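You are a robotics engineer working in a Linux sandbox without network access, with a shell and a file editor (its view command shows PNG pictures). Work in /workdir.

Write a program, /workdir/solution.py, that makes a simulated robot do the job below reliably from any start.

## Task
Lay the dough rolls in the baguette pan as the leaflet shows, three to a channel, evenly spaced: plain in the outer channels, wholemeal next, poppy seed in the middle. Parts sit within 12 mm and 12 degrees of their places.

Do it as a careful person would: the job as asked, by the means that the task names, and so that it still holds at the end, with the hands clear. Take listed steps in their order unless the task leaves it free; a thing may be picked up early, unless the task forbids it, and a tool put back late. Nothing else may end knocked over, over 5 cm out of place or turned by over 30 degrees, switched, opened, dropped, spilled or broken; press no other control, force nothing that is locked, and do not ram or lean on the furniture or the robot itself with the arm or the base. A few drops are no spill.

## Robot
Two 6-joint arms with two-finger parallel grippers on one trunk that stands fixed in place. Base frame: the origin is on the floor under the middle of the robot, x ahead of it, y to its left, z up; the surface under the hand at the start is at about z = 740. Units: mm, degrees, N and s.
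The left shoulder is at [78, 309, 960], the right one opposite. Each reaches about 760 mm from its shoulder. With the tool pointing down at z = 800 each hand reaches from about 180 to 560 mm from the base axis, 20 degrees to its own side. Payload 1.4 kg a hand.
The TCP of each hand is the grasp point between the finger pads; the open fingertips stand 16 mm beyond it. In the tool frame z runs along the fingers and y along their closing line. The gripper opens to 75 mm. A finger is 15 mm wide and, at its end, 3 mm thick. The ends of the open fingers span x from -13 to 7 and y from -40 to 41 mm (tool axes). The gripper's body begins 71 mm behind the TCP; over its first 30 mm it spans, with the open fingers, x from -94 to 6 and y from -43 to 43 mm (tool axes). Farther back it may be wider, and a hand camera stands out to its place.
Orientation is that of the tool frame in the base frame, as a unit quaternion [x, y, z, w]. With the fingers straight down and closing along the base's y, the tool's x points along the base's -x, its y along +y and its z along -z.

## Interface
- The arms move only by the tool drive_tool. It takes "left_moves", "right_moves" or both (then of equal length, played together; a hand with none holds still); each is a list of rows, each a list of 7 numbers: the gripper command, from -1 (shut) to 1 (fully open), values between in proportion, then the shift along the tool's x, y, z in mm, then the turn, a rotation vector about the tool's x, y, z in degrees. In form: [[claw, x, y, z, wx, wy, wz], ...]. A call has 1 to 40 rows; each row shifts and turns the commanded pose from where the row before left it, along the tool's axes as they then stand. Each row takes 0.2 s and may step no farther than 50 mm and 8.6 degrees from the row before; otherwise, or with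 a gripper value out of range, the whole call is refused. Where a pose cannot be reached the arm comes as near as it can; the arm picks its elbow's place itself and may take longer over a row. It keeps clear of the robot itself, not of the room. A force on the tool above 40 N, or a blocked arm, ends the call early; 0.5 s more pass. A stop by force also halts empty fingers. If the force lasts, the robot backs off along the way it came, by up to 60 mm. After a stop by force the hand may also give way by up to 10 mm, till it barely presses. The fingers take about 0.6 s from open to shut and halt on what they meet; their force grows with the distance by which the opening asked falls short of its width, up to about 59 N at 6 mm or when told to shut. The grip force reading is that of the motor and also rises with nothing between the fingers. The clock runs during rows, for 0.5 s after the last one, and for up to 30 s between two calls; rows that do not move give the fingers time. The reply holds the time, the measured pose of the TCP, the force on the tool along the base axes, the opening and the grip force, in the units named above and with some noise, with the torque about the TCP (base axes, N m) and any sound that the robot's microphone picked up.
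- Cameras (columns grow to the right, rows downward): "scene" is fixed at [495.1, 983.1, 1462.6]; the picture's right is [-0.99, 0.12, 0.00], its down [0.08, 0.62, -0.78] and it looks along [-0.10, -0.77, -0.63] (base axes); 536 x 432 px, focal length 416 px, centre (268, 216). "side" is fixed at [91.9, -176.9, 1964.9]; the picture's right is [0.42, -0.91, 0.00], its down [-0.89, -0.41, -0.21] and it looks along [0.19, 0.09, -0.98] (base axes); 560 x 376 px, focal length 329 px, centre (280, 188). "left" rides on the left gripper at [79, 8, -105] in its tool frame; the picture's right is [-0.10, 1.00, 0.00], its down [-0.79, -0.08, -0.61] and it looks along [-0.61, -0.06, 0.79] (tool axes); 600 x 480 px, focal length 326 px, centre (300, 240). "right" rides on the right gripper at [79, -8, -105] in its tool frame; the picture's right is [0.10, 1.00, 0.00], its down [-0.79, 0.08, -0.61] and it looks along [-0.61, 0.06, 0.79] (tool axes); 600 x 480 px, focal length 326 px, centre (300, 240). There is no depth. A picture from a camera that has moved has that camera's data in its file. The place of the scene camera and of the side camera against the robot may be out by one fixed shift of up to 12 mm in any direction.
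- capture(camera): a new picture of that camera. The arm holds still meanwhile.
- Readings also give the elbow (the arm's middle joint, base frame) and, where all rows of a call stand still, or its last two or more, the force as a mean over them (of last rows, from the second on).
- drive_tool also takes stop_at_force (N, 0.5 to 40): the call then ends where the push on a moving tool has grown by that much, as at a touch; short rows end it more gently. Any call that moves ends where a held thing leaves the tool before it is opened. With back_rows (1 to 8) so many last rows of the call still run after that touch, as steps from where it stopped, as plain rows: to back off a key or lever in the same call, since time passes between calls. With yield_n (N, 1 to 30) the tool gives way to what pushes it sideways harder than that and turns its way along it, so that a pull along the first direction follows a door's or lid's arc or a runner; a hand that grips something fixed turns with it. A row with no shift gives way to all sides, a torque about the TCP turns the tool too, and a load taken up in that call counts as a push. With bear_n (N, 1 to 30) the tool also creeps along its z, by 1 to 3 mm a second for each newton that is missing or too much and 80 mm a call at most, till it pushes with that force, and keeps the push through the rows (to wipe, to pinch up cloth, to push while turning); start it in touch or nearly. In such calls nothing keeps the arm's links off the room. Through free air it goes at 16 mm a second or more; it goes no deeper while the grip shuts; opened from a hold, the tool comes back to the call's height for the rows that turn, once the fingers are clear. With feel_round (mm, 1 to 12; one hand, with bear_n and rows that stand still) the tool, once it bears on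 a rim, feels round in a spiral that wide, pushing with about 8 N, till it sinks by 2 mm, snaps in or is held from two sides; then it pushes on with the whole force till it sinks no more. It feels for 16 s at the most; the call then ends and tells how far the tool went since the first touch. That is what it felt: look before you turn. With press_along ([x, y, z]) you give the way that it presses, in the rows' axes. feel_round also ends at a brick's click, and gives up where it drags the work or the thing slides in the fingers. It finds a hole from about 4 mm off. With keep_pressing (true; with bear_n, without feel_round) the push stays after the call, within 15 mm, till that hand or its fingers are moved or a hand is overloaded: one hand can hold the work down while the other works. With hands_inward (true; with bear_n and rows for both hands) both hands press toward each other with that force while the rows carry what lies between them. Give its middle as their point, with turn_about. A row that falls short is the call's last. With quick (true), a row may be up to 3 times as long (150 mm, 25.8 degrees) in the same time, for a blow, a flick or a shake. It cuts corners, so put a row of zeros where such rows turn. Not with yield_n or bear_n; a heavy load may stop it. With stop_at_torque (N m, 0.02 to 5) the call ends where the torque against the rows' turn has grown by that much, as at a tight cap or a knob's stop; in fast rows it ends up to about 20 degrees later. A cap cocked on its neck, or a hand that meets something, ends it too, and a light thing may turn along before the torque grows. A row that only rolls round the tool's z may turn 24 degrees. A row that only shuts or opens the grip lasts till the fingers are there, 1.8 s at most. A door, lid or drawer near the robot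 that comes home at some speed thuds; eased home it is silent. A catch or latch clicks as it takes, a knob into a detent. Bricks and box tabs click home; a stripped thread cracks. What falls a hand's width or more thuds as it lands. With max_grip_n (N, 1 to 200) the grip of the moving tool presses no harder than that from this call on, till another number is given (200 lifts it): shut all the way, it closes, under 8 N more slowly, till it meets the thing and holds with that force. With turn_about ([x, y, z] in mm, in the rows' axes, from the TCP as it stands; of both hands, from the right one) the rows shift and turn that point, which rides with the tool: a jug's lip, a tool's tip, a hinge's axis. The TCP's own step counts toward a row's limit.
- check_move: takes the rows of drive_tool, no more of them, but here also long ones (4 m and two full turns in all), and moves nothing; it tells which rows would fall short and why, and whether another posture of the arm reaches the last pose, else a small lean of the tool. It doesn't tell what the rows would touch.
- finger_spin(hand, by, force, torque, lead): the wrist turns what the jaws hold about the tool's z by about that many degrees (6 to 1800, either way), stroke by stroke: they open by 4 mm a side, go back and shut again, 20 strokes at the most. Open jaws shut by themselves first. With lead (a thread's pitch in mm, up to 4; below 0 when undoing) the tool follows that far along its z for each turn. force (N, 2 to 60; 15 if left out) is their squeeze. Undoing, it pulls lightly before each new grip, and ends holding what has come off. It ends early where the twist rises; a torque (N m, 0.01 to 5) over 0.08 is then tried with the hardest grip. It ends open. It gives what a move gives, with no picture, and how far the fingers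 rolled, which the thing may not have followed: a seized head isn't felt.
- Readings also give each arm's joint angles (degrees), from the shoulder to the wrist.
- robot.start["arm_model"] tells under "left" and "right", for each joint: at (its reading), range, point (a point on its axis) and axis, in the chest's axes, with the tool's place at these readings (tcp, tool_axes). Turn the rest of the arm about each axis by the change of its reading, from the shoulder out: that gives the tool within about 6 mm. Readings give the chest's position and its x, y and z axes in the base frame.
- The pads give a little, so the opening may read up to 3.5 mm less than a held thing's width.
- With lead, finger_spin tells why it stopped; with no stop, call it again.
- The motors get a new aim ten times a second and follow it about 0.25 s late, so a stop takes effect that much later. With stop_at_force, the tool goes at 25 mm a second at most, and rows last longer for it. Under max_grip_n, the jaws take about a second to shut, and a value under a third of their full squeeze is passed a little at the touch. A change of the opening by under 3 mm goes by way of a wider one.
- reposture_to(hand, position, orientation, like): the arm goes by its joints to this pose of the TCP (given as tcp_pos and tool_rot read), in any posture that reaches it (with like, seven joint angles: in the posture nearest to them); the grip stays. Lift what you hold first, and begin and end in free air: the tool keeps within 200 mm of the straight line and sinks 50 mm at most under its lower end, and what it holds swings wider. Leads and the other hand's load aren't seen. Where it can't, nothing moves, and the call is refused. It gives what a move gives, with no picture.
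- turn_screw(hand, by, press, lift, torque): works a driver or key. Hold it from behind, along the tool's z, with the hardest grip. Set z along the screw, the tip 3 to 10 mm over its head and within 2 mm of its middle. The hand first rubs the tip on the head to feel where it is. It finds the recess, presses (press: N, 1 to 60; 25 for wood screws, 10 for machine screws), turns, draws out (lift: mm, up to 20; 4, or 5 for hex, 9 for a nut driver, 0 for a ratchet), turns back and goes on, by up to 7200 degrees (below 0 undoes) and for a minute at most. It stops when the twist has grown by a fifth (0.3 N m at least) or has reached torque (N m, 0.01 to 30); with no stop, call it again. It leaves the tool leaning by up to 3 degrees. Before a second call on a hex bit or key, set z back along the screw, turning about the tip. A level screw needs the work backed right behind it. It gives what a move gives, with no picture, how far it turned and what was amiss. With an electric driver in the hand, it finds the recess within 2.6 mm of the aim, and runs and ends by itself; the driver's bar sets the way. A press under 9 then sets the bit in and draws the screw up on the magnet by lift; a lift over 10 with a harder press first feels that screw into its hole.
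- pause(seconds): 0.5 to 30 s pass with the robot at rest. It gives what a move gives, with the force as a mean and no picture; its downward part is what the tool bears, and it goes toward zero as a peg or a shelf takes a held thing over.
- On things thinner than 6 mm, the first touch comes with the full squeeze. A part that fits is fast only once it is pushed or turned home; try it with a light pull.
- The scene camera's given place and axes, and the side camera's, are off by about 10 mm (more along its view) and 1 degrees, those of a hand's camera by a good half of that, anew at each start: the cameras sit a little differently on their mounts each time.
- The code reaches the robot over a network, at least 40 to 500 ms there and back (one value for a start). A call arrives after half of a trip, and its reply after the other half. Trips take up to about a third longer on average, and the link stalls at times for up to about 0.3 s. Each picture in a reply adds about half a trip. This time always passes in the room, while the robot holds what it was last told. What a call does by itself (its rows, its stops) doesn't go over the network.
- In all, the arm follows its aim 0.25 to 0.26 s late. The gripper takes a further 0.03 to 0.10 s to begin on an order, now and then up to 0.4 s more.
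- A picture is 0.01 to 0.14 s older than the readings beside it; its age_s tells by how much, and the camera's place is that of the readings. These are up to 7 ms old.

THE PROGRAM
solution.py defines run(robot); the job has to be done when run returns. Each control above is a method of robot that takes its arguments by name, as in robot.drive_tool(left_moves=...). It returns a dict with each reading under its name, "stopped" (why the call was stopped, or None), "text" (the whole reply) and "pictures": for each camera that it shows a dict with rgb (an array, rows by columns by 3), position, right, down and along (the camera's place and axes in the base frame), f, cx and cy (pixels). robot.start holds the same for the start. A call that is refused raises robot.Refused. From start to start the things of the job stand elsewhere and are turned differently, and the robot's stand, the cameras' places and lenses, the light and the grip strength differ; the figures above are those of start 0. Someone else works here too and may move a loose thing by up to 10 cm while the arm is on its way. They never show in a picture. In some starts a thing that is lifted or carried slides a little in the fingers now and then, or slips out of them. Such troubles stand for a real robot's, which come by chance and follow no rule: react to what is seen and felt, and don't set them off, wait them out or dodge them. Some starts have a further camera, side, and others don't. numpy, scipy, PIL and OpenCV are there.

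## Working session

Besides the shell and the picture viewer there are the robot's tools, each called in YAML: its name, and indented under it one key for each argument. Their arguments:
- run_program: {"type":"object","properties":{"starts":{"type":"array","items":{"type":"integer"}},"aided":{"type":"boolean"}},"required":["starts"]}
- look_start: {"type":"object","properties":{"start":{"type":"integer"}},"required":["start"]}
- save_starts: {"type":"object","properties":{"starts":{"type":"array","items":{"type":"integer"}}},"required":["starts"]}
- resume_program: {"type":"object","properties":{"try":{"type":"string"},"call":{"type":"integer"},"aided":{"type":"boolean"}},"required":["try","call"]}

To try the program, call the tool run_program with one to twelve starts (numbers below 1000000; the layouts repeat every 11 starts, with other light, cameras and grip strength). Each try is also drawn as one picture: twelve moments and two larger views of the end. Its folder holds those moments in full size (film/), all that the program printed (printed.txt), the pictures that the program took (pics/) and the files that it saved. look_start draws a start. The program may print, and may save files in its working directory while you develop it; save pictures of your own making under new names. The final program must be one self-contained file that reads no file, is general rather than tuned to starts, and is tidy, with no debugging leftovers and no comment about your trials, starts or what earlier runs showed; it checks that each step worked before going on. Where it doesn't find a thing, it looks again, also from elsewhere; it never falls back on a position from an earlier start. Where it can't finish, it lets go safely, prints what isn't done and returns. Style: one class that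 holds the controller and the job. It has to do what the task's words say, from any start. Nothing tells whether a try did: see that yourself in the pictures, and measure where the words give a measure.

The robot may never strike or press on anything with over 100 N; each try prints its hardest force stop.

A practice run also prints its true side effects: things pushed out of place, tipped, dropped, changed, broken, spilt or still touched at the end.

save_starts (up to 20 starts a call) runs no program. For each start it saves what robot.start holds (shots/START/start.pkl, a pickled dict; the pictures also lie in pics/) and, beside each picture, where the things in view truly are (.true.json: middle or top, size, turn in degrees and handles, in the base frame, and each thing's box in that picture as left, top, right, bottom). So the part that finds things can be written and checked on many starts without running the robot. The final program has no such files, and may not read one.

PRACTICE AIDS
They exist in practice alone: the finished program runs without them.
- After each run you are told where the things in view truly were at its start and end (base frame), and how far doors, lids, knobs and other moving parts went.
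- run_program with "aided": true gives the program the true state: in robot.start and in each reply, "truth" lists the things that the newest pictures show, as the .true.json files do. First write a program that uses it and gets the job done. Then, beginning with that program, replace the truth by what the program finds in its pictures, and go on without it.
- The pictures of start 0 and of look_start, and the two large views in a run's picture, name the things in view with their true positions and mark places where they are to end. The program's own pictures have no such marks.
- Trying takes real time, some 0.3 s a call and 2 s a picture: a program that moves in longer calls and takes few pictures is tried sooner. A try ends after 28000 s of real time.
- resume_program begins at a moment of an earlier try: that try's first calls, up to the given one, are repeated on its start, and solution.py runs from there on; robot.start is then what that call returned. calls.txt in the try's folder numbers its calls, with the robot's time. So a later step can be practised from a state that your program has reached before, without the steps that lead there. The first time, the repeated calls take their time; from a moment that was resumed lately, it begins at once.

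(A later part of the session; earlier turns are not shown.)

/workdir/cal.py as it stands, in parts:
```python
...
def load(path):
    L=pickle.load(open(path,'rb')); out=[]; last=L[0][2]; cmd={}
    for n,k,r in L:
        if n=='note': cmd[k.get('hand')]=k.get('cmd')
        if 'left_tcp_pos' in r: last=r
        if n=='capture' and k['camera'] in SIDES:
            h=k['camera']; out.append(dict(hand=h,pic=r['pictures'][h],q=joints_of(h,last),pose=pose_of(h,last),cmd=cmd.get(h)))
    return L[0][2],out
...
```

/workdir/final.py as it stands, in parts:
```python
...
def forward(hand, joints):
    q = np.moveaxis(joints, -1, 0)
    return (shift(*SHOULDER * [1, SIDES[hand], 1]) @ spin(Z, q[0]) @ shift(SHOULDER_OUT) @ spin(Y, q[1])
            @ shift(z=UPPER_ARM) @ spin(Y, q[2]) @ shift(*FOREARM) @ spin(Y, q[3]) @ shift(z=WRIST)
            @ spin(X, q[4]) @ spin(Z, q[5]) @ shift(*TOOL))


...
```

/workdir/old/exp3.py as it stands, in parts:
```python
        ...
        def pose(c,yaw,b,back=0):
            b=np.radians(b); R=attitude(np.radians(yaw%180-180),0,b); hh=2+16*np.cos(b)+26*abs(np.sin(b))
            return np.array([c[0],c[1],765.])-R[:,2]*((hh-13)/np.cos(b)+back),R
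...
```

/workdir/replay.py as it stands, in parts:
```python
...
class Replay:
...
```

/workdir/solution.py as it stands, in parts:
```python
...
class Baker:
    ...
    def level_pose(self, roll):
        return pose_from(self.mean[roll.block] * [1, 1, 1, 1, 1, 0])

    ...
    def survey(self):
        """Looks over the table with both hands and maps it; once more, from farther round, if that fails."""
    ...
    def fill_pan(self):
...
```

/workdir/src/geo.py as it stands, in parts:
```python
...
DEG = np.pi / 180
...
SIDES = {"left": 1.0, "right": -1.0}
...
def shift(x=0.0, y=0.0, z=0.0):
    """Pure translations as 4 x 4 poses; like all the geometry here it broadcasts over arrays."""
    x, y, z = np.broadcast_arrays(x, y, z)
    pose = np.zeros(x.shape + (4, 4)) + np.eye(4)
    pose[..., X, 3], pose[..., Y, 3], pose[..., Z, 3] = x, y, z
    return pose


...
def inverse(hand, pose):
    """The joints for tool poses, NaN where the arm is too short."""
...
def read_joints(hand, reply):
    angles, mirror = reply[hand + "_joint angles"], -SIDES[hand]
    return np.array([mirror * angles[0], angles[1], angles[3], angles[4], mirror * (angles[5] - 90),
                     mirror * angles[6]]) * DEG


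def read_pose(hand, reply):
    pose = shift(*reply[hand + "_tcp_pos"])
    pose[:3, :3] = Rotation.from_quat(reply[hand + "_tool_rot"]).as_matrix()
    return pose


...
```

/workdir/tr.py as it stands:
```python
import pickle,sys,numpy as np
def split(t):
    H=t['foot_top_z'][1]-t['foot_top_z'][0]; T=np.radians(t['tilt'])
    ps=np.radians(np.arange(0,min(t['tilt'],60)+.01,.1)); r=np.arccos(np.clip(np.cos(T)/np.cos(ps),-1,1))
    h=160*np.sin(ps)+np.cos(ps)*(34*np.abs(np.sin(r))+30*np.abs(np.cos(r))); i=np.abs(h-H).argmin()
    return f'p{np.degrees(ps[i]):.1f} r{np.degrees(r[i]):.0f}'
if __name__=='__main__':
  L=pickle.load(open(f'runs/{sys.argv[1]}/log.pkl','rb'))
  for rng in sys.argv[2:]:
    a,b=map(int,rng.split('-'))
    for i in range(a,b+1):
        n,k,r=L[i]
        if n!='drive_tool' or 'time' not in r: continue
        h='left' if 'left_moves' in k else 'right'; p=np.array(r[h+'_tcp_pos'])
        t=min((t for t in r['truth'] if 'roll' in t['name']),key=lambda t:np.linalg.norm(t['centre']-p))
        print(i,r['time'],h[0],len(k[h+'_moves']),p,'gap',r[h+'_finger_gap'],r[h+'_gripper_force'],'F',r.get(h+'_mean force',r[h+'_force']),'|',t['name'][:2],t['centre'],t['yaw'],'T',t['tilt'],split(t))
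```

```bash
cd /workdir && ls runs runs/018_start5 | head -60 && cat > lag.py <<'EOF'
import pickle,sys,numpy as np
exec(open('src/geo.py').read())
np.set_printoptions(precision=2,suppress=True,linewidth=200)
def data(run):
    L=pickle.load(open(run+'/log.pkl','rb')); S=L[0][2]
    cmd={h:read_pose(h,S) for h in SIDES}; out={h:[] for h in SIDES}; q={h:read_joints(h,S) for h in SIDES}
    for i,(n,k,r) in enumerate(L):
        if n!='drive_tool' or 'time' not in r: continue
        h='left' if 'left_moves' in k else 'right'
        path=[inverse(h,cmd[h])]
        for row in k[h+'_moves']:
            p=shift(*row[1:4]); p[:3,:3]=Rotation.from_rotvec(row[4:],degrees=True).as_matrix(); cmd[h]=cmd[h]@p; path.append(inverse(h,cmd[h]))
        m=read_joints(h,r); bad=bool(r['stopped'] or 'out of reach' in r['text'])
        out[h].append(dict(i=i,path=np.array(path),q0=q[h],q=m,bad=bad,gap=r[h+'_finger_gap'],F=np.array(r.get(h+'_mean force',r[h+'_force'])),pos=np.array(r[h+'_tcp_pos']),cmd=cmd[h][:3,3].copy(),t=r['time']))
        q[h]=m
        if bad: cmd[h]=read_pose(h,r)
    return out
if __name__=='__main__':
    D=data(sys.argv[1])
    for d in D[sys.argv[2]][int(sys.argv[3]):int(sys.argv[4])]:
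        print(d['i'],len(d['path'])-1,'B' if d['bad'] else ' ','moved',(d['q']-d['q0'])/DEG,'lead',(d['path'][-1]-d['q'])/DEG,'z',d['pos'][2])
EOF
python3 lag.py runs/018_start5 left 0 45; python3 lag.py runs/018_start0 right 0 30
```

```text
runs:
002_start0
003_start0
004_start0
005_start7
006_start7
007_start7
008_start7
009_start7
011_start7
012_start3
013_start3
014_start0
014_start1
014_start10
014_start2
014_start3
014_start5
014_start6
014_start8
014_start9
015_start4
016_start4
017_start0
018_start0
018_start5

runs/018_start5:
calls.txt
film
film.png
log.pkl
pics
printed.txt
solution.py
trace.txt
2 12   moved [ -6.4  -0.9 -11.3   3.3   0.3  74.3] lead [-0.21 -1.12 -1.34  0.86  0.57  1.  ] z 1018.6
4 13   moved [-14.8  -4.    1.8   2.2   0.3 -99.9] lead [-0.42 -1.12  0.89  0.68  0.27 -0.85] z 1022.5
6 12   moved [ -27.2   15.7  -10.8   -8.6   -0.1 -104.7] lead [-0.24  0.92 -1.11 -1.22 -0.69 -1.17] z 999.5
8 6   moved [22.1 -6.6  3.8  2.7 -0.4 19.9] lead [ 0.18 -1.16  0.56  0.71 -0.26  0.68] z 1016.4
10 6   moved [25.1  6.6 -3.7 -2.9  0.  24.5] lead [ 0.08  0.94 -1.19 -1.02  0.76  1.18] z 992.8
12 12   moved [-10.   22.8 -28.9   2.9   0.3  70.3] lead [-0.43  1.33 -1.52  1.13  0.46  0.87] z 964.8
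14 11   moved [ 39.6 -50.9  42.6   7.8  -0.5  -9.9] lead [ 0.52 -0.3   0.99  0.51 -0.02 -0.92] z 1058.8
28 22   moved [-49.9  50.1  -9.  -48.  -12.  104.7] lead [-0.17  1.1  -1.07 -1.14 -0.85  1.04] z 862.5
30 7   moved [-14.8  -1.1 -11.5   9.1 -22.1 -11.8] lead [-0.2  -1.81 -0.43  0.61 -1.01 -0.96] z 958.1
32 6   moved [  9.8  22.2 -28.5   0.6  -3.    6.8] lead [-0.03  1.59 -2.68  1.39 -0.85  0.54] z 926.5
34 9   moved [  8.3   9.3 -19.1  40.1  30.7  -3.8] lead [ 0.1   1.02 -0.14  0.24  0.45 -0.71] z 846.4
36 7   moved [  0.5  -0.1  12.2 -10.9  -0.2   0.6] lead [ 0.42  0.91 -0.48 -0.25 -0.56  0.64] z 793.6
38 4   moved [ 0.5  0.6  2.  -3.8 -0.3  0.4] lead [ 0.39  1.4   0.63 -0.62 -0.55  0.57] z 779.3
39 3   moved [ 0.   0.3  0.6 -1.2  0.   0. ] lead [ 0.51  1.65  0.63 -0.6  -0.54  0.65] z 775.4
40 4   moved [ 0.1  0.7 -0.6  0.  -0.1  0. ] lead [ 0.41  1.2  -0.49 -0.58 -0.43  0.72] z 771.4
41 5   moved [ 0.  -0.1  0.3  0.   0.2  0.2] lead [ 0.41 -1.89  0.94 -0.56  0.46  0.6 ] z 770.9
42 2   moved [ 0.  -0.1  0.1 -0.1  0.   0. ] lead [ 0.41 -1.79  0.84 -0.46  0.46  0.6 ] z 770.9
43 7   moved [ -1.   -1.4 -13.   14.3   0.1  -1.3] lead [-0.36  1.31 -1.56  1.89  0.34 -0.61] z 840.2
45 25   moved [ -11.1  -17.9   35.4  -16.2   17.2 -188.1] lead [-0.55 -2.42  0.7  -0.96  1.17 -1.03] z 839.5
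46 6   moved [-0.7  2.4  3.1 -6.2  0.  -1.2] lead [-0.53  0.65  0.79 -0.98  1.07 -0.71] z 807.3
48 5   moved [-1.   2.7  1.8 -4.7 -0.7 -0.8] lead [-0.56  0.84  1.01 -1.06 -0.27 -1.03] z 777.2
49 3   moved [-0.1  0.3  0.8 -1.6  0.  -0.8] lead [-0.61  1.25  0.82 -0.88  0.74 -0.72] z 771.2
50 4   moved [0.  0.  0.  0.1 0.  0.1] lead [-0.6   1.19 -1.    0.71  0.94  0.96] z 771.3
51 3   moved [0.  0.  0.  0.  0.  0.2] lead [-0.6   1.13 -1.18  0.79  0.74  0.98] z 771.4
52 2   moved [ 0.  -0.1 -0.8  0.9  0.6  0.4] lead [-0.6   1.23 -0.38 -0.11  0.14  0.58] z 776.1
53 8   moved [ 1.2 -5.6 -6.7 12.8  0.   1.1] lead [ 0.4  -1.92 -0.68  0.5   0.16  0.88] z 849.0
55 16   moved [ 58.3 -62.   32.9  14.6 -10.1  93.3] lead [ 0.42 -0.5   0.99  0.71 -0.43  0.82] z 1058.2
88 11   moved [-38.1  39.2   2.8 -26.7 -15.5 -77.1] lead [-0.24 -0.32  3.56 -1.87 -0.56 -0.69] z 846.9
90 5   moved [ 1.8  3.5  4.4 -8.6 -0.2  2.1] lead [ 0.1   0.34  3.4  -2.02 -0.53  0.88] z 807.7
92 4   moved [ 1.2  2.5  1.7 -4.9  0.   1.4] lead [ 0.18  0.55  3.24 -1.65 -0.63  0.79] z 785.5
93 4   moved [ 0.4  1.   0.1 -1.4  0.   0.5] lead [ 0.12  0.58  3.63 -2.   -0.73  0.62] z 778.7
94 8   moved [-2.5 -6.7 -8.6 15.4 -0.1 -3.2] lead [-0.95 -2.24  1.35  0.25 -0.68 -1.  ] z 855.0
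96 11   moved [ 37.2 -39.2  -1.1  25.3  16.6  75.8] lead [ 0.43 -0.8  -0.21  1.61 -0.03  1.32] z 1060.3
119 9   moved [-20.8  30.1  17.3 -31.3   0.6 -59.8] lead [-0.53  0.07  2.46 -0.91  0.28 -0.85] z 849.8
121 5   moved [ 0.   5.1  3.6 -9.1  0.  -0.3] lead [-0.61  0.27  2.92 -1.37  0.1  -0.58] z 808.4
123 4   moved [-0.1  3.2  2.  -4.8 -0.1  0.1] lead [-0.48  0.43  2.49 -1.39 -0.54  0.85] z 784.0
124 4   moved [ 0.   1.2  0.  -1.9 -0.1  0.1] lead [-0.48  0.56  2.97 -1.37 -0.55  0.89] z 776.7
125 8   moved [ 0.1 -8.9 -8.1 15.9 -0.1 -0.1] lead [ 0.14 -2.04  1.19  0.6  -0.45  1.03] z 855.7
127 4   moved [-0.2 -0.1  1.2  0.3  0.   3.2] lead [-0.3  -2.03  2.94  0.33 -0.5   0.99] z 851.8
129 6   moved [-0.1  4.7  4.4 -9.2  0.   0. ] lead [-0.58  0.5   2.71 -1.34 -0.66  0.83] z 809.1
131 4   moved [ 0.   3.5  1.  -4.5 -0.2 -0.7] lead [-0.48  0.44  3.2  -1.76 -0.55 -0.19] z 786.5
132 4   moved [ 0.   1.1  0.6 -2.   0.1  0.3] lead [-0.49  0.64  3.07 -1.62  0.56  1.  ] z 777.8
133 8   moved [ 0.1 -9.  -7.8 15.6  0.1 -0.1] lead [ 0.15 -1.77  0.81  0.8   0.46  1.14] z 856.7
135 4   moved [ 1.   0.   0.1  0.8 -0.2  1.7] lead [ 0.58 -1.04  2.55  0.33 -0.46  1.23] z 856.5
137 6   moved [ 0.3  5.9  3.7 -8.6  0.   0.1] lead [ 0.43  0.36  3.05 -1.59 -0.55  1.2 ] z 809.4
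1 10   moved [-70.1 -21.7  -0.7   7.7   1.  -15. ] lead [ 0.24 -0.53 -1.18  0.92  0.43 -0.07] z 1058.4
15 19   moved [ 35.4  16.3  -5.2  -3.5  -0.3 -99.2] lead [ 0.31  0.84 -1.08 -1.02 -0.38 -0.87] z 1019.6
17 13   moved [ 14.8  -3.9   2.5   1.6  -0.2 100. ] lead [ 0.53 -1.22  0.43  1.07 -0.2   0.89] z 1020.5
19 12   moved [ 27.2  15.5 -10.9  -8.5   0.1 104.8] lead [ 0.27  1.08 -1.47 -0.94  0.67  1.04] z 999.0
21 6   moved [-22.3  -6.5   3.9   2.5   0.3 -20.1] lead [ 0.1  -1.15  0.1   1.19  0.4  -0.58] z 1014.5
23 6   moved [-24.8   5.9  -3.2  -3.1   0.  -24.9] lead [-0.12  1.56 -2.11 -0.35 -0.56 -0.71] z 992.0
25 12   moved [ 10.1  23.9 -31.    4.2  -0.1 -70.1] lead [ 0.26  0.88 -0.33  0.48 -0.48 -0.63] z 967.2
27 12   moved [-39.9 -51.4  43.8   7.    0.   10.4] lead [-0.27 -0.34  0.89  0.71 -0.43  0.78] z 1059.2
52 14   moved [ 32.6  67.3 -44.6  -6.8  -1.3  67.7] lead [ 0.26  0.93 -1.03 -0.99 -0.51  0.76] z 850.2
54 5   moved [ 0.1  1.3  6.2 -8.3  0.   0.1] lead [ 0.16  0.95  1.04 -1.04 -0.45  0.74] z 812.4
56 4   moved [ 0.   1.5  2.2 -4.   0.   0. ] lead [ 0.14  1.05  1.37 -1.23 -0.35  0.79] z 790.1
57 4   moved [-0.1  0.6  1.4 -1.3  0.2 -0.1] lead [ 0.23  1.34  0.9  -1.09  0.51  0.93] z 778.9
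58 4   moved [ 0.1  0.1  0.  -0.8 -0.2  0.6] lead [ 0.22  1.53 -1.2  -0.57 -0.27  0.48] z 778.9
59 2   moved [ 0.   0.3 -0.4  0.   0.  -0.1] lead [ 0.22  1.23 -0.8  -0.57 -0.27  0.58] z 778.1
60 8   moved [ 0.1 -3.7 -8.6 13.2  0.   0.2] lead [ 0.17 -2.78 -0.49  0.66 -0.27  0.42] z 845.8
62 11   moved [30.  -4.4  8.8 -3.8  0.4 27.2] lead [-0.18 -2.4   0.26 -0.61  0.39  0.6 ] z 842.6
63 6   moved [-0.2  1.9  3.5 -5.4 -0.2 -0.5] lead [-0.43  0.74  1.07 -1.43 -0.4  -0.52] z 812.7
65 5   moved [-0.5  1.9  4.  -6.5 -0.1 -0.1] lead [-0.49  1.44  0.14 -0.69 -0.98 -0.74] z 780.9
66 4   moved [-0.1  0.9 -0.1 -1.1 -0.3 -0.4] lead [-0.38  1.33 -1.16 -0.87 -0.75 -0.54] z 774.4
67 6   moved [ 0.  -0.2 -0.2 -0.3 -0.3  0.4] lead [-0.51 -1.2  -1.32 -0.75 -0.73  0.56] z 776.2
68 6   moved [ 0.   0.2  0.   0.1  0.  -0.1] lead [-0.37  1.18 -1.46  0.7  -0.71 -0.8 ] z 775.5
69 2   moved [ 0.   0.  -0.2 -0.1  0.  -0.1] lead [-0.37  1.18 -1.26  0.8  -0.71 -0.7 ] z 776.1
70 8   moved [ 0.  -4.8 -8.  13.1 -0.1 -0.1] lead [-0.41 -2.41 -0.34  0.41 -0.6  -0.64] z 848.6
72 17   moved [-62.1 -62.7  36.6  11.3   2.1 -95.2] lead [-0.17 -0.54  0.29  1.41  0.46 -0.46] z 1056.3
118 9   moved [  4.   12.4  38.2 -34.7  -1.2  44.3] lead [ 0.28  0.4   0.44 -0.5  -0.73  0.47] z 850.2
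120 5   moved [  0.3   6.3   5.1 -11.3  -0.7   0. ] lead [ 0.56  0.49  0.55 -0.58 -0.87  0.3 ] z 808.5
122 5 B moved [ 0.   0.5  0.8 -1.4  0.   0. ] lead [ 0.61  4.23  2.01 -5.77  0.68  0.37] z 804.1
123 7   moved [  0.1 -10.3  -8.6  19.3   0.    0. ] lead [-0.02 -1.47 -1.65  1.63  0.04 -0.01] z 874.7
125 4   moved [ 1.   9.1 -2.1 -4.   2.7  0.8] lead [ 0.47 -0.31 -1.58 -0.1   0.79  0.95] z 846.6
127 5   moved [ -0.2   5.7   5.6 -11.2   0.2  -0.3] lead [-0.21 -0.   -0.07 -0.08  0.96 -0.83] z 802.8
```

```bash
cd /workdir && cat > lag2.py <<'EOF'
from lag import *
D=data(sys.argv[1]); h=sys.argv[2]
play=np.array([0.35,1.1,0.95,0.8,0.55,0.87])*DEG
for d in D[h][int(sys.argv[3]):int(sys.argv[4])]:
    p=d['path']; dirs=np.zeros(6)
    for a,b in zip(p,p[1:]): dirs=np.where(np.abs(b-a)>0.02*DEG,np.sign(b-a),dirs)
    e=forward(h,p[-1]-dirs*play); m=forward(h,d['q'])
    rv=Rotation.from_matrix(m[:3,:3]@e[:3,:3].T).as_rotvec(degrees=True)
    print(d['i'],len(p)-1,'B' if d['bad'] else ' ','q',(d['q']/DEG).round(0),'res',((p[-1]-d['q']-dirs*play)/DEG).round(1),'dpos',(m[:3,3]-e[:3,3]).round(0),rv.round(1),'F',d['F'].round(0))
EOF
python3 lag2.py runs/018_start5 left 5 75 | cut -c1-170; python3 -c "
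import pickle
L=pickle.load(open('runs/018_start5/log.pkl','rb'))
for i in (55,88): print(L[i][2]['text'][:900]); print()"
```

```text
12 12   q [15. 40. 52. 72.  0. 10.] res [-0.1  0.2 -0.6  0.3  0.5  0. ] dpos [-1.  2. -1.] [0.4 0.1 0.2] F [-6. -1. -3.]
14 11   q [ 55. -10.  95.  80.  -0.   0.] res [ 0.2  0.8  0.  -0.3  0.5 -0. ] dpos [-2. -2.  3.] [ 0.7  0.1 -0.1] F [1. 2. 2.]
28 22   q [  5.  40.  86.  32. -12. 105.] res [ 0.2  0.  -0.1 -0.3 -0.3  0.2] dpos [-1. -2. -2.] [-0.4  0.4 -0.1] F [-6. -0.  0.]
30 7   q [-10.  38.  75.  41. -34.  93.] res [ 0.1 -0.7  0.5 -0.2 -0.5 -0.1] dpos [ 2. -3. -4.] [-0.3  0.5 -0.4] F [ 1. -0. -2.]
32 6   q [ -0.  61.  46.  42. -38. 100.] res [-0.4  0.5 -1.7  0.6 -0.3 -0.3] dpos [-3.  3. -5.] [-0.1  0.9  0. ] F [-8.  1. -1.]
34 9   q [ 8. 70. 27. 82. -7. 96.] res [-0.3 -0.1  0.8 -0.6 -0.1  0.2] dpos [-0.  2.  3.] [-0.1 -0.2  0.4] F [-7. -1. -0.]
36 7   q [ 9. 70. 39. 71. -7. 97.] res [ 0.1 -0.2 -1.4  0.6 -0.  -0.2] dpos [-4. -1. -8.] [-0.2  1.1 -0.3] F [-2. -1.  1.]
38 4   q [ 9. 70. 41. 67. -7. 97.] res [ 0.   0.3 -0.3  0.2 -0.  -0.3] dpos [ 0. -0.  1.] [ 0.  -0.1 -0.3] F [ 1. -0.  1.]
39 3   q [ 9. 71. 42. 66. -7. 97.] res [ 0.2  0.6 -0.3  0.2 -0.5 -0.2] dpos [ 2. -3.  3.] [-0.5 -0.5 -0.4] F [ 1. -0.  2.]
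40 4   q [ 9. 72. 41. 66. -7. 97.] res [ 0.4  0.1  0.5 -0.6 -0.4 -0.1] dpos [ 2. -5.  2.] [-0.4 -0.  -0.6] F [-8. -2.  1.]
41 5   q [ 9. 71. 42. 66. -7. 97.] res [ 0.4 -0.8 -0.  -0.6 -0.1 -0.3] dpos [-3. -5. -7.] [-0.3  1.4 -0.7] F [ 8.  0. -1.]
42 2   q [ 9. 71. 42. 66. -7. 97.] res [ 0.4 -1.8  0.8 -0.5  0.5  0.6] dpos [ -3.  -3. -12.] [0.2 1.4 0.2] F [ 7.  1. -1.]
43 7   q [ 8. 70. 29. 80. -7. 96.] res [-0.   0.2 -0.6  1.1  0.3  0.3] dpos [ 2.  1. -0.] [ 0.4 -0.7  0.3] F [-2.  0. -1.]
45 25   q [ -3.  52.  64.  64.  10. -92.] res [-0.2 -1.3 -0.3 -0.2  0.6 -0.2] dpos [ -4.   4. -12.] [0.7 1.7 0. ] F [ 7.  0. -1.]
46 6   q [ -4.  54.  67.  58.  10. -93.] res [-0.2 -0.5 -0.2 -0.2  0.5  0.2] dpos [-2.  3. -5.] [0.6 0.8 0.3] F [1. 0. 1.]
48 5   q [ -4.  57.  69.  53.   9. -94.] res [-0.2 -0.3  0.1 -0.3  0.3 -0.2] dpos [-1.  3. -2.] [0.3 0.4 0.1] F [1. 1. 1.]
49 3   q [ -5.  57.  70.  52.   9. -95.] res [-0.3  0.1 -0.1 -0.1  0.2  0.2] dpos [0. 3. 0.] [0.2 0.1 0.4] F [1. 0. 1.]
50 4   q [ -5.  57.  70.  52.   9. -95.] res [-0.6  2.3 -0.  -0.1  0.4  0.1] dpos [ 9.  5. 18.] [ 0.2 -2.2  0.7] F [-4.  0.  0.]
51 3   q [ -5.  57.  70.  52.   9. -95.] res [-0.6  2.2 -0.2 -0.   1.3  0.1] dpos [ 8.  8. 15.] [ 1.1 -2.1  0.7] F [-5.  1.  0.]
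52 2   q [ -5.  57.  69.  53.  10. -94.] res [-0.6  1.2 -0.4 -0.1  0.1  0.6] dpos [3. 5. 8.] [ 0.1 -0.7  1.2] F [-4.  1.  2.]
53 8   q [ -3.  52.  62.  66.  10. -93.] res [ 0.1 -0.8  0.3 -0.3  0.2  0. ] dpos [-1.  0. -6.] [ 0.2  0.8 -0. ] F [-1. -1. -2.]
55 16   q [ 55. -10.  95.  80.  -0.   0.] res [ 0.1  0.6  0.  -0.1  0.1 -0. ] dpos [-1. -1.  2.] [ 0.5 -0.2 -0.1] F [2. 1. 2.]
88 11   q [ 17.  29.  98.  53. -16. -77.] res [ 0.1 -1.4  2.6 -1.1 -0.   0.2] dpos [8. 2. 2.] [ 0.  -0.2  0.1] F [1. 0. 1.]
90 5   q [ 19.  32. 102.  45. -16. -75.] res [-0.3 -0.8  2.4 -1.2  0.   0. ] dpos [8. 4. 4.] [ 0.2 -0.4  0.3] F [ 0. -1.  2.]
92 4   q [ 20.  35. 104.  40. -16. -74.] res [-0.2 -0.5  2.3 -0.9 -0.1 -0.1] dpos [9. 4. 5.] [ 0.2 -0.8  0.1] F [ 0. -0.  2.]
93 4   q [ 20.  36. 104.  38. -16. -73.] res [-0.2 -0.5  2.7 -1.2 -0.2 -0.3] dpos [11.  5.  6.] [ 0.1 -0.9 -0. ] F [ 1. -1.  2.]
94 8   q [ 18.  29.  96.  54. -16. -76.] res [-0.6 -1.1  2.3 -0.5 -0.7 -0.1] dpos [8. 5. 2.] [-0.5 -0.7  0.5] F [-1.  0. -2.]
96 11   q [ 55. -10.  94.  79.   1.  -0.] res [ 0.1  0.3  0.7  0.8 -0.6  0.5] dpos [5. 3. 5.] [ 1.1 -1.6  0.2] F [ 0. -1. -3.]
119 9   q [ 34.  20. 112.  48.   1. -60.] res [-0.2 -1.   1.5 -0.1 -0.3  0. ] dpos [6. 4. 0.] [-0.  -0.5  0.2] F [0. 1. 1.]
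121 5   q [ 34.  25. 115.  39.   1. -60.] res [-0.3 -0.8  2.  -0.6  0.7 -0.6] dpos [5. 8. 2.] [ 0.9 -0.1 -0.3] F [-0.  1.  2.]
123 4   q [ 34.  28. 117.  34.   1. -60.] res [-0.1 -0.7  1.5 -0.6  0.  -0. ] dpos [5. 4. 1.] [ 0.2 -0.2  0.1] F [-1.  0.  2.]
124 4   q [ 34.  30. 117.  32.   1. -60.] res [-0.5 -0.5  2.  -0.6  0.   0. ] dpos [8. 8. 3.] [ 0.5 -0.8  0.5] F [-0.  1.  2.]
125 8   q [ 34.  21. 109.  48.   1. -60.] res [-0.2 -0.9  2.1 -0.2 -0.4  1. ] dpos [10.  6.  3.] [ 0.2 -1.1  1.2] F [-0. -0. -2.]
127 4   q [ 34.  21. 110.  48.   1. -57.] res [ 0.  -0.9  2.  -0.5  0.   0.1] dpos [7. 5. 2.] [ 0.4 -0.5  0.1] F [ 3.  2. -0.]
129 6   q [ 34.  25. 115.  39.   1. -57.] res [-0.2 -0.6  1.8 -0.5 -0.1  1.7] dpos [8. 5. 3.] [ 0.2 -0.6  1.9] F [-0.  0.  2.]
131 4   q [ 34.  29. 116.  35.   1. -58.] res [-0.1 -0.7  2.2 -1.   0.   0.7] dpos [8. 6. 4.] [ 0.3 -0.5  0.8] F [-0.  1.  2.]
132 4   q [ 34.  30. 116.  33.   1. -58.] res [-0.5 -0.5  2.1 -0.8  0.   0.1] dpos [8. 8. 4.] [ 0.5 -0.7  0.6] F [-0.  1.  2.]
133 8   q [ 34.  21. 109.  48.   1. -58.] res [-0.2 -0.7  1.8 -0.   0.5  1.1] dpos [8. 7. 3.] [ 0.9 -0.7  1.4] F [-0. -0. -2.]
135 4   q [ 35.  21. 109.  49.   1. -56.] res [ 0.2 -2.1  1.6 -0.5  0.1  0.4] dpos [ 4.  1. -5.] [-0.5  0.9  0.1] F [ 1. -0. -0.]
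137 6   q [ 35.  27. 112.  40.   1. -56.] res [ 0.1 -0.7  2.1 -0.8  0.   0.3] dpos [8. 5. 3.] [ 0.3 -0.5  0.3] F [ 1. -0.  2.]
139 4   q [ 35.  30. 114.  36.   1. -56.] res [ 0.  -0.3  1.7 -0.6 -0.6  1. ] dpos [9. 4. 4.] [ 0. -1.  1.] F [ 1. -0.  2.]
140 3   q [ 35.  31. 114.  34.   1. -56.] res [ 0.4 -0.3  1.9 -0.6 -0.6  0.4] dpos [11.  3.  5.] [ 0.1 -1.2 -0. ] F [ 1. -0.  2.]
141 8   q [ 35.  22. 106.  49.   1. -56.] res [ 0.8 -0.7  1.9 -0.1 -0.5 -0.1] dpos [11.  0.  4.] [ 0.2 -1.1 -1. ] F [-0. -0. -2.]
143 4   q [ 35.  22. 108.  49.   1. -55.] res [ 0.2 -2.5  1.8  0.   0.1  0.7] dpos [ 6.  3. -7.] [-0.3  0.6  0.5] F [3. 1. 0.]
145 6   q [ 35.  27. 112.  40.   1. -55.] res [ 0.6 -0.8  1.9 -0.6  0.9  0.3] dpos [7. 4. 2.] [ 1.   0.1 -0.3] F [ 1. -0.  1.]
147 4   q [ 35.  30. 114.  35.   1. -55.] res [ 0.4 -0.6  1.9 -0.7 -0.2  0.2] dpos [9. 3. 3.] [ 0.2 -0.6 -0.2] F [ 1. -0.  1.]
148 4   q [ 35.  31. 114.  34.   1. -55.] res [ 0.3 -0.5  2.1 -0.7 -0.2  0.2] dpos [10.  4.  4.] [ 0.3 -0.8 -0. ] F [0. 1. 2.]
149 8   q [ 35.  23. 106.  50.   0. -55.] res [-0.1 -0.9  2.4 -0.7 -0.6 -0.2] dpos [9. 5. 4.] [-0.  -0.9 -0.2] F [-0. -0. -2.]
151 4   q [ 28.  16. 116.  44.  -6. -60.] res [-0.  -0.8  1.7  0.1 -0.1  0. ] dpos [8. 4. 2.] [ 0.3 -0.9  0. ] F [ 3.  2. -0.]
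153 6   q [ 29.  22. 119.  34.  -6. -59.] res [ 0.  -0.8  2.  -0.7 -0.2 -0. ] dpos [8. 4. 3.] [ 0.1 -0.6 -0.1] F [ 1. -0.  2.]
155 4   q [ 30.  26. 120.  30.  -6. -59.] res [ 0.1 -0.7  2.2 -0.9 -1.1  0.2] dpos [10.  1.  4.] [-0.7 -1.1 -0. ] F [ 1. -1.  2.]
156 4   q [ 30.  27. 120.  28.  -6. -58.] res [-0.2 -0.6  2.1 -0.8 -0.2  0.1] dpos [9. 5. 3.] [ 0.1 -0.7  0.2] F [ 1. -1.  2.]
157 8   q [ 28.  17. 114.  44.  -6. -60.] res [-0.1 -0.6  1.7 -0.1  0.7  0.4] dpos [7. 7. 3.] [ 1.1 -0.5  0.6] F [-0.  0. -2.]
159 11   q [ 20.  68.  32.  50.   8. -19.] res [-0.3 -3.9  9.8 -4.7  0.3 -0.1] dpos [10.  8. 11.] [ 0.7 -1.1  0.3] F [-8. -3. -1.]
161 11   q [ 20.  46.  70.  64.   1. -71.] res [-0.5 -1.6  2.5 -1.2  0.4  0.1] dpos [ 3.  7. -2.] [0.3 0.4 0.6] F [ 5.  3. -1.]
163 6   q [ 20.  49.  74.  56.   1. -71.] res [-0.3 -0.8  3.2 -1.2  0.2 -1.6] dpos [8. 6. 6.] [ 0.6 -1.1 -1.3] F [0. 0. 2.]
165 5   q [ 20.  51.  76.  52.   1. -71.] res [-0.2 -0.7  3.2 -1.6  0.4 -0.7] dpos [9. 6. 7.] [ 0.7 -0.8 -0.4] F [0. 1. 2.]
166 3   q [ 20.  51.  76.  51.   1. -71.] res [-0.6  0.5  3.3 -1.9  0.3 -1.5] dpos [10. 10. 16.] [ 0.9 -1.7 -0.9] F [0. 0. 2.]
167 8   q [ 20.  46.  66.  66.   1. -71.] res [-0.5 -1.6  3.4 -1.2  0.6 -0.6] dpos [6. 9. 2.] [ 0.8 -0.3 -0.1] F [-0.  0. -2.]
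169 4   q [ 21.  46.  68.  65.   1. -70.] res [-0.3 -3.3  3.  -1.4 -0.   0.1] dpos [  3.   4. -11.] [-0.6  1.5  0.4] F [4. 1. 0.]
171 6   q [ 21.  50.  72.  57.   1. -69.] res [ 0.3 -0.6  3.  -1.4 -0.1 -0.2] dpos [9. 1. 8.] [ 0.3 -1.  -0.5] F [ 0. -0.  2.]
173 5   q [ 21.  52.  74.  53.   1. -69.] res [ 0.2 -0.6  3.3 -1.5  0.   0.1] dpos [11.  3.  9.] [ 0.5 -1.2 -0.1] F [ 1. -0.  2.]
174 3   q [ 21.  52.  74.  52.   1. -70.] res [ 0.1 -0.7  3.5 -2.   0.   0.3] dpos [10.  3.  8.] [ 0.3 -0.7  0.2] F [ 0. -0.  2.]
175 8   q [ 21.  48.  63.  67.   1. -70.] res [-0.3 -1.9  3.8 -1.5  0.6 -0.6] dpos [7. 7. 2.] [ 0.7 -0.3 -0.3] F [ 0. -0. -2.]
177 25   q [ 5. 41. 80. 58. -7. 94.] res [-0.6 -1.5  2.5 -0.8  0.1 -0.4] dpos [ 7.  6. -0.] [ 0.1 -0.1  0.2] F [ 6.  1. -1.]
179 6   q [ 5. 44. 84. 50. -7. 95.] res [-0.3 -0.5  2.5 -1.   0.2 -0.4] dpos [9. 3. 6.] [ 0.3 -0.9 -0.2] F [0. 0. 2.]
181 5   q [ 5. 47. 85. 46. -7. 95.] res [-0.5 -0.6  2.9 -1.2 -0.2 -0.3] dpos [11.  4.  7.] [-0.1 -1.1  0.2] F [ 1. -1.  2.]
182 4   q [ 5. 48. 85. 45. -7. 95.] res [-0.1 -0.5  2.7 -1.2  0.   0.4] dpos [11.  1.  7.] [ 0.1 -1.1  0.4] F [ 1. -0.  2.]
183 8   q [ 5. 42. 77. 59. -7. 94.] res [-0.5 -1.7  3.4 -1.5  0.5  0.2] dpos [8. 6. 2.] [ 0.5 -0.2  0.7] F [-0.  1. -2.]
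185 8   q [ 12.  63.  42.  56. -17.  77.] res [-0.6 -1.8  6.  -3.  -0.2 -0.4] dpos [ 7.  7. 12.] [ 0.2 -1.   0.2] F [-9. -1. -0.]
time: 104.4
left_tcp_pos: [192.7, 489.5, 1058.2]
left_tool_rot: [-0.456, 0.88, 0.062, 0.116]
left_force: [2.6, 0.8, 3.0]
left_mean force: [1.89, 1.19, 2.23]
left_torque: [0.02, -0.07, 0.07]
left_finger_gap: 40.8
left_gripper_force: 0.1
left_joint angles: [-54.9, -10.3, 0.0, 95.1, 80.1, 90.1, -0.1]
left_elbow: [45.5, 280.1, 1219.8]
right_tcp_pos: [191.5, -486.0, 1055.5]
right_tool_rot: [0.463, 0.878, -0.059, 0.111]
right_force: [0.9, -0.4, 0.6]
right_mean force: [0.37, -0.87, 0.41]
right_torque: [-0.01, 0.0, 0.0]
right_finger_gap: 7.8
right_gripper_force: 0.1
right_joint angles: [-54.8, -10.6, 0.0, 95.9, 80.3, 90.1, 0.8]
right_elbow: [44.1, -277.2, 1218.7]
left joints allow a turn about the tool's z of: [120.0, -130.0]
chest position: [-0.1, 0.2, 960.0]
chest axes: [[1.0, 0.0, 0.0], [0.0, 1.0, 0.0], [0.0, 0.0, 1.0]]

time: 157.6
left_tcp_pos: [412.6, 410.4, 846.9]
left_tool_rot: [0.723, -0.677, -0.118, -0.067]
left_force: [0.4, 1.7, 1.2]
left_mean force: [0.61, 0.31, 0.96]
left_torque: [-0.09, 0.06, -0.07]
left_finger_gap: 55.2
left_gripper_force: 0.0
left_joint angles: [-16.8, 28.9, 0.0, 97.9, 53.4, 105.6, 77.0]
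left_elbow: [200.5, 342.4, 1190.7]
right_tcp_pos: [191.9, -487.2, 1056.7]
right_tool_rot: [0.456, 0.881, -0.058, 0.112]
right_force: [1.3, -1.3, 1.9]
right_mean force: [1.96, -1.4, 2.12]
right_torque: [0.02, -0.08, -0.03]
right_finger_gap: 42.3
right_gripper_force: 0.0
right_joint angles: [-54.8, -10.3, 0.0, 95.4, 80.5, 90.0, 0.0]
right_elbow: [41.8, -276.0, 1220.3]
left joints allow a turn about the tool's z of: [200.0, -30.0]
chest position: [-0.1, 0.2, 960.0]
chest axes: [[1.0, 0.0, 0.0], [0.0, 1.0, 0.0], [0.0, 0.0, 1.0]]
```

```bash
cd /workdir && grep -h STOP runs/018_start5/trace.txt runs/018_start0/trace.txt runs/017_start0/trace.txt | cut -c1-260; cat > lag3.py <<'EOF'
import lag,sys
from lag import *
src=open('lag.py').read().replace("if bad: cmd[h]=read_pose(h,r)","if r['stopped']: cmd={g:read_pose(g,r) for g in SIDES}\n        elif bad: cmd[h]=read_pose(h,r)").replace("__main__","x")
exec(src)
play=np.array([0.35,1.1,0.95,0.8,0.55,0.87])*DEG
for run in sys.argv[1:]:
  D=data(run)
  for h in SIDES:
    R=[]
    for d in D[h]:
        p=d['path']; dirs=np.sign(p[-1]-p[max(len(p)-5,0)]); ok=np.abs(d['q']-d['q0'])>0.5*DEG
        if d['bad']: continue
        R.append((d['i'],np.where(ok,(p[-1]-d['q'])*dirs/DEG,np.nan),np.where(ok,dirs,np.nan),d['q']))
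    A=np.array([r[1] for r in R]); Dd=np.array([r[2] for r in R])
    print(run,h,len(R))
    for s in (1,-1):
        B=np.where(Dd==s,A,np.nan); print('  dir',s,'med',np.nanmedian(B,0),'mad',np.nanmedian(np.abs(B-np.nanmedian(B,0)),0)*1.48)
EOF
python3 lag3.py runs/018_start5 runs/018_start0 runs/017_start0 runs/016_start4
```

```text
   STOP call 65 stopped in row 7 (right hand): the held thing left the tool; the commanded pose is now the measured one 
   STOP call 597 None left hand out of reach, approached as far as the arm can: row 2 (row 2: the arm can't take that pose from this posture; short by 11.0 mm and 1.0 degrees)
   STOP call 676 stopped in row 7 (right hand): the held thing left the tool; the commanded pose is now the measured one 
   STOP call 122 None right hand out of reach, approached as far as the arm can: row 2 (row 2: the arm would meet the robot's body; short by 7.0 mm and 1.0 degrees)
   STOP call 333 stopped in row 7 (left hand): the held thing left the tool; the commanded pose is now the measured one 
   STOP call 522 stopped in row 1 (right hand): the held thing left the tool; the commanded pose is now the measured one 
   STOP call 258 stopped in row 8 (left hand): the held thing left the tool; the commanded pose is now the measured one 
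runs/018_start5 left 182
  dir 1 med [0.35 1.1  0.58 0.64 0.83 0.74] mad [0.23 0.33 0.33 0.37 0.4  0.24]
  dir -1 med [0.42 1.56 1.22 1.02 0.56 0.86] mad [0.15 0.6  0.42 0.41 0.44 0.31]
runs/018_start5 right 282
  dir 1 med [0.25 0.96 0.67 0.61 0.74 0.47] mad [0.22 0.2  0.27 0.41 0.21 0.26]
  dir -1 med [0.48 1.02 0.89 0.9  1.19 0.75] mad [0.22 0.41 0.28 0.41 0.24 0.26]
runs/018_start0 left 232
  dir 1 med [0.36 1.24 0.74 0.88 0.85 0.78] mad [0.22 0.51 0.38 0.39 0.33 0.18]
  dir -1 med [0.41 1.71 1.06 0.94 0.82 0.82] mad [0.23 0.68 0.64 0.34 0.28 0.2 ]
runs/018_start0 right 263
  dir 1 med [0.13 1.01 0.59 0.89 0.72 0.66] mad [0.26 0.5  0.39 0.43 0.4  0.27]
  dir -1 med [0.34 1.62 1.1  0.89 0.85 0.82] mad [0.26 0.68 0.6  0.35 0.33 0.18]
runs/017_start0 left 231
  dir 1 med [0.19 1.03 0.83 0.7  0.83 0.9 ] mad [0.53 0.29 0.35 0.28 0.86 0.23]
  dir -1 med [0.29 1.44 1.   1.03 0.73 0.63] mad [0.24 0.33 0.42 0.23 0.23 0.36]
runs/017_start0 right 19
  dir 1 med [0.17 1.14 0.47 1.09 0.58 0.89] mad [0.37 0.57 0.56 0.29 0.15 0.27]
  dir -1 med [0.32 0.63 1.36 1.11 1.23 0.87] mad [0.3  0.22 1.25 0.56 0.19 0.25]
runs/016_start4 left 125
  dir 1 med [0.28 1.06 0.8  0.53 0.65 1.  ] mad [0.24 0.44 0.28 0.23 0.34 0.26]
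  dir -1 med [0.22 1.06 0.97 0.79 0.92 0.88] mad [0.24 0.58 0.51 0.25 0.34 0.3 ]
runs/016_start4 right 33
  dir 1 med [0.28 0.86 0.93 0.53 0.69 0.83] mad [0.24 0.18 0.39 0.15 0.39 0.44]
  dir -1 med [0.21 1.03 0.95 0.88 0.82 0.91] mad [0.19 0.34 0.44 0.47 0.07 0.25]
```

```bash
cd /workdir && sed -i 's/        if bad: cmd\[h\]=read_pose(h,r)/        if r["stopped"]: cmd={g:read_pose(g,r) for g in SIDES}\n        elif bad: cmd[h]=read_pose(h,r)/' lag.py && python3 lag2.py runs/018_start0 right 24 42 | cut -c1-170; python3 lag2.py runs/018_start5 left 0 400 | awk '$1>=590 && $1<=625' | cut -c1-170;  python3 -c "
import pickle
L=pickle.load(open('runs/018_start0/log.pkl','rb'))
for i in (122,): print(L[i][2]['text'][:1200]); print()"
```

```text
118 9   q [-51.   2. 134.  45.  -1.  44.] res [-0.1 -0.7 -0.5  0.3 -0.2 -0.4] dpos [-2.  2. -4.] [ 0.6  0.7 -0.3] F [-1. -1.  1.]
120 5   q [-51.   8. 139.  34.  -2.  44.] res [ 0.2 -0.6 -0.4  0.2 -0.3  1.2] dpos [-4.  2. -3.] [0.4 0.7 1. ] F [-1. -1.  2.]
122 5 B q [-51.   9. 140.  32.  -2.  44.] res [ 0.3  3.1  1.1 -5.   0.1 -0.5] dpos [-2.  3. 16.] [ 0.7  0.4 -0.8] F [-1. -1.  2.]
123 7   q [-51.  -1. 131.  52.  -2.  44.] res [-0.  -0.4 -0.7  0.8  0.  -0. ] dpos [-1.  1. -4.] [0.2 0.1 0. ] F [-0.  0. -2.]
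125 4   q [-50.   8. 129.  48.   1.  45.] res [ 0.1 -1.4 -0.6  0.7  0.2  0.1] dpos [-2.  3. -7.] [ 1.2  0.7 -0. ] F [-3.  2. -0.]
127 5   q [-50.  13. 135.  36.   1.  44.] res [ 0.1 -1.1 -1.   0.7  0.4  0. ] dpos [-4.  6. -7.] [ 1.3  0.6 -0.1] F [ 0. -0.  1.]
129 4   q [-50.  17. 137.  30.   1.  44.] res [-0.  -0.9 -1.1  0.8  1.4 -0. ] dpos [-2.  9. -5.] [ 1.8 -0.3 -0.1] F [0. 0. 2.]
130 4   q [-50.  19. 137.  28.   2.  44.] res [-0.3 -1.2 -0.3  0.4  0.4  0.2] dpos [-1.  5. -5.] [1.  0.4 0.5] F [-2.  3.  1.]
131 4   q [-50.  19. 137.  28.   2.  44.] res [-0.4 -0.8 -0.4  0.3  0.3 -0.2] dpos [-1.  5. -4.] [0.9 0.3 0.2] F [-1.  1. -2.]
132 3   q [-50.  19. 137.  28.   2.  44.] res [-0.3 -1.9 -0.4  0.6  0.9  0.3] dpos [-2.  8. -8.] [1.9 0.5 0.5] F [ 0.  1. -2.]
133 2   q [-50.  19. 136.  28.   2.  44.] res [-0.3 -1.8 -1.3  1.3  0.9 -0.4] dpos [ -3.  10. -10.] [ 1.9  0.5 -0.1] F [ 0.  1. -1.]
134 6   q [-49.   8. 129.  47.   2.  45.] res [-0.2 -0.8 -0.8  1.2  0.6 -0.4] dpos [ 1.  3. -6.] [ 0.7 -0.2 -0.2] F [-1. -1. -3.]
136 15   q [ 6. 39. 84. 62. -4. 93.] res [-0.5  0.  -1.   0.4  0.5 -0.1] dpos [-5.  4. -3.] [0.4 0.6 0.4] F [-6. -1. -1.]
137 5   q [ 6. 42. 88. 56. -4. 93.] res [ 0.  -0.6 -0.2 -0.   0.3 -0.2] dpos [-3.  0. -4.] [ 0.2  0.9 -0.3] F [-0. -0.  0.]
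139 5   q [ 6. 45. 91. 50. -4. 93.] res [-0.6 -0.5 -0.4  0.2  0.1 -0.1] dpos [-4.  4. -5.] [-0.   0.7  0.4] F [0. 1. 1.]
140 4   q [ 6. 45. 91. 48. -4. 93.] res [-1.1 -0.2 -0.5  0.5 -0.5 -0.2] dpos [-3.  6. -3.] [-0.5  0.1  0.9] F [-0.  0.  1.]
141 6   q [ 6. 45. 91. 48. -4. 92.] res [-0.6 -0.2 -0.1  0.1 -0.4 -0.8] dpos [-2.  3. -2.] [-0.5  0.3 -0.1] F [-1.  1. -2.]
142 3   q [ 6. 45. 91. 48. -4. 93.] res [-0.6 -0.3 -0.3  0.1  0.1 -0.2] dpos [-3.  4. -3.] [-0.   0.5  0.4] F [-1.  0. -2.]
591 9   q [19. 62. 48. 30.  2. 19.] res [-0.3  0.6 -0.4  0.   0.2 -0. ] dpos [-2.  4.  3.] [ 0.2 -0.1  0.4] F [-8. -3. -0.]
593 15   q [ 14.  69.  31.  62.  -3. 105.] res [-0.1  0.5 -0.3  0.1 -0.   0.1] dpos [-0.  1.  3.] [ 0.  -0.3  0.2] F [-9. -2. -1.]
595 6   q [ 14.  77.  23.  61.  -3. 106.] res [ 0.   1.7 -3.   1.2  0.1 -0.2] dpos [-1. -1.  1.] [ 0.1  0.2 -0.2] F [0. 0. 2.]
time: 235.1
left_tcp_pos: [193.0, 491.3, 1061.2]
left_tool_rot: [-0.459, 0.879, 0.062, 0.116]
left_force: [1.7, 0.6, 2.3]
left_torque: [0.06, 0.03, -0.04]
left_finger_gap: 74.7
left_gripper_force: 0.0
left_joint angles: [-55.0, -9.7, 0.0, 94.0, 80.7, 90.3, 0.1]
left_elbow: [47.9, 281.4, 1219.1]
right_tcp_pos: [217.2, -436.2, 804.1]
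right_tool_rot: [0.735, 0.678, 0.014, -0.006]
right_force: [-0.6, -0.8, 2.1]
right_torque: [0.01, 0.03, 0.04]
right_finger_gap: 54.4
right_gripper_force: 0.2
right_joint angles: [-50.7, 8.9, 0.0, 139.7, 32.2, 88.4, 44.0]
right_elbow: [99.7, -347.1, 1221.3]
right hand out of reach, approached as far as the arm can: row 2 (row 2: the arm would meet the robot's body; short by 7.0 mm and 1.0 degrees)
right joints allow a turn about the tool's z of: [0.0, -180.0]
chest position: [-0.0, -0.0, 960.1]
chest axes: [[1.0, 0.0, 0.0], [0.0, 1.0, 0.0], [0.0, 0.0, 1.0]]
numpy/linalg/_linalg.py:2431: RuntimeWarning: invalid value encountered in det
  r = _umath_linalg.det(a, signature=signature)
Traceback (most recent call last):
  File "/workdir/lag2.py", line 8, in <module>
    rv=Rotation.from_matrix(m[:3,:3]@e[:3,:3].T).as_rotvec(degrees=True)
       ~~~~~~~~~~~~~~~~~~~~^^^^^^^^^^^^^^^^^^^^^
  File "scipy/spatial/transform/_rotation.pyx", line 1159, in scipy.spatial.transform._rotation.Rotation.from_matrix
numpy.linalg.LinAlgError: SVD did not converge
```

```bash
cd /workdir && cat > hist.py <<'EOF'
import pickle,glob,json,numpy as np,collections
from tr import split
for k in range(11):
    R={}
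    for f in glob.glob(f'shots/{k}/pics/*.true.json')+glob.glob(f'shots/{k}/*.true.json'):
        J=json.load(open(f)); J=J if isinstance(J,list) else J.get('things',J.get('truth'))
        for t in J:
            if 'roll' in t['name']: R[tuple(t['centre'])]=t
    print(k,len(R),[(t['name'][:2],*map(int,t['centre']),int(t['yaw']),t['tilt'],split(t)) for t in R.values() if t['tilt']>4 or t['centre'][2]<764])
C=collections.Counter()
for run in glob.glob('runs/0*'):
    try: L=pickle.load(open(run+'/log.pkl','rb'))
    except Exception: continue
    seen=collections.Counter()
    for l in L:
        r=l[2] if len(l)>2 else {}
        if not isinstance(r,dict): continue
        for t in r.get('truth',[]) or []:
            if 'roll' in t['name'] and t['centre'][2]<775: seen[(t['name'][:2],*map(round,t['centre']),t['tilt'],split(t))]+=1
    for k,n in seen.items():
        if n>12 and k[4]>8: C[k]+=1
print(sorted((k[4],k[5],k[3]) for k in C))
EOF
python3 hist.py
```

```text
0 15 [('wh', 727, 319, 756, 67, 31, 'p3.9 r31')]
1 15 [('pl', 758, 391, 756, -159, 31, 'p3.9 r31'), ('po', 753, 596, 762, 17, 12, 'p9.0 r8'), ('wh', 726, -346, 766, 9, 13, 'p12.7 r3')]
2 15 [('po', 739, 366, 756, -150, 31, 'p3.9 r31')]
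3 15 [('wh', 666, 326, 756, 14, 31, 'p3.9 r31'), ('wh', 683, 465, 755, 98, 1, 'p0.0 r1'), ('wh', 675, -294, 755, 127, 3, 'p0.1 r3')]
4 15 [('po', 706, 468, 761, -156, 21, 'p8.6 r19'), ('wh', 676, -319, 755, 89, 1, 'p0.0 r1')]
5 15 [('wh', 742, 440, 756, 97, 31, 'p3.9 r31')]
6 15 [('po', 756, 384, 759, 144, 62, 'p6.1 r62'), ('wh', 709, -418, 752, 111, 143, 'p1.3 r143')]
7 15 [('po', 699, 538, 756, 86, 21, 'p2.8 r21'), ('pl', 747, -332, 752, -95, 143, 'p1.3 r143')]
8 15 [('wh', 763, 471, 756, 106, 31, 'p3.9 r31')]
9 15 [('pl', 692, 491, 762, -28, 16, 'p9.2 r13'), ('po', 716, 366, 759, -21, 14, 'p5.5 r13'), ('wh', 649, -324, 763, 76, 11, 'p10.8 r2')]
10 15 [('wh', 767, 439, 756, 100, 31, 'p3.9 r31'), ('po', 763, 244, 759, 159, 26, 'p6.3 r25'), ('po', 774, -457, 752, 118, 143, 'p1.3 r143')]
[(9, 'p1.5 r9', 761), (9, 'p1.8 r9', 761), (10, 'p1.7 r10', 761), (11, 'p1.5 r11', 761), (11, 'p10.8 r2', 763), (12, 'p0.9 r12', 761), (12, 'p1.7 r12', 761), (12, 'p2.0 r12', 761), (12, 'p9.0 r8', 762), (13, 'p0.0 r13', 761), (13, 'p0.8 r13', 761), (13, 'p12.7 r3', 766), (14, 'p0.0 r14', 761), (14, 'p0.2 r14', 761), (14, 'p5.5 r13', 759), (16, 'p9.2 r13', 762), (18, 'p1.1 r18', 762), (20, 'p1.5 r20', 761), (20, 'p8.8 r18', 761), (21, 'p1.7 r21', 761), (21, 'p2.8 r21', 756), (21, 'p8.6 r19', 761), (26, 'p6.3 r25', 759), (31, 'p3.9 r31', 756), (31, 'p3.9 r31', 756), (31, 'p3.9 r31', 756), (31, 'p3.9 r31', 756), (31, 'p3.9 r31', 756), (31, 'p3.9 r31', 756), (31, 'p3.9 r31', 756), (31, 'p3.9 r31', 768), (62, 'p6.1 r62', 759), (66, 'p0.0 r66', 768), (66, 'p0.0 r66', 768), (66, 'p0.0 r66', 768), (66, 'p0.0 r66', 768), (75, 'p0.1 r75', 767), (143, 'p1.3 r143', 752), (143, 'p1.3 r143', 752), (143, 'p1.3 r143', 752)]
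```

```bash
cd /workdir && cat > ev.py <<'EOF'
import sys,pickle,numpy as np
from replay import *
run=sys.argv[1]; out=[]
G={}; exec(compile(open(run+'/solution.py').read(),'sol','exec'),G); G['Baker'].run=lambda B:(B.survey() and B.fill_pan())
f=G['tilt_evidence']; R=Replay(run)
def g(view,s,tilt):
    e=f(view,s,tilt); B=G['run'].B; pose=B.level_pose(s.thing)
    t=min((t for t in R.L[R.i][2]['truth'] if 'roll' in t['name']),key=lambda t:np.linalg.norm(t['centre']-pose[:3,3]))
    eye=(np.linalg.inv(pose)@view.eye)[:3,3]
    out.append(dict(call=R.i,kind=s.thing.kind,T=t['tilt'],c=t['centre'],eye=eye,e=e,share=s.share,pose=pose,cam=view.eye,focal=view.focal,middle=view.middle,m=B.mean[s.thing.block].copy()))
    return e
G['tilt_evidence']=g
try: G['run'](R)
except Done: pass
pickle.dump(out,open('ev_'+run.split('/')[-1]+'.pkl','wb')); print(len(out))
EOF
(time python3 ev.py runs/018_start0) 2>&1 | tail -4 & (python3 ev.py runs/018_start5 | tail -2); wait
```

```text
real	0m46.228s
user	0m45.415s
sys	0m0.627s
diverged at 221
199
```

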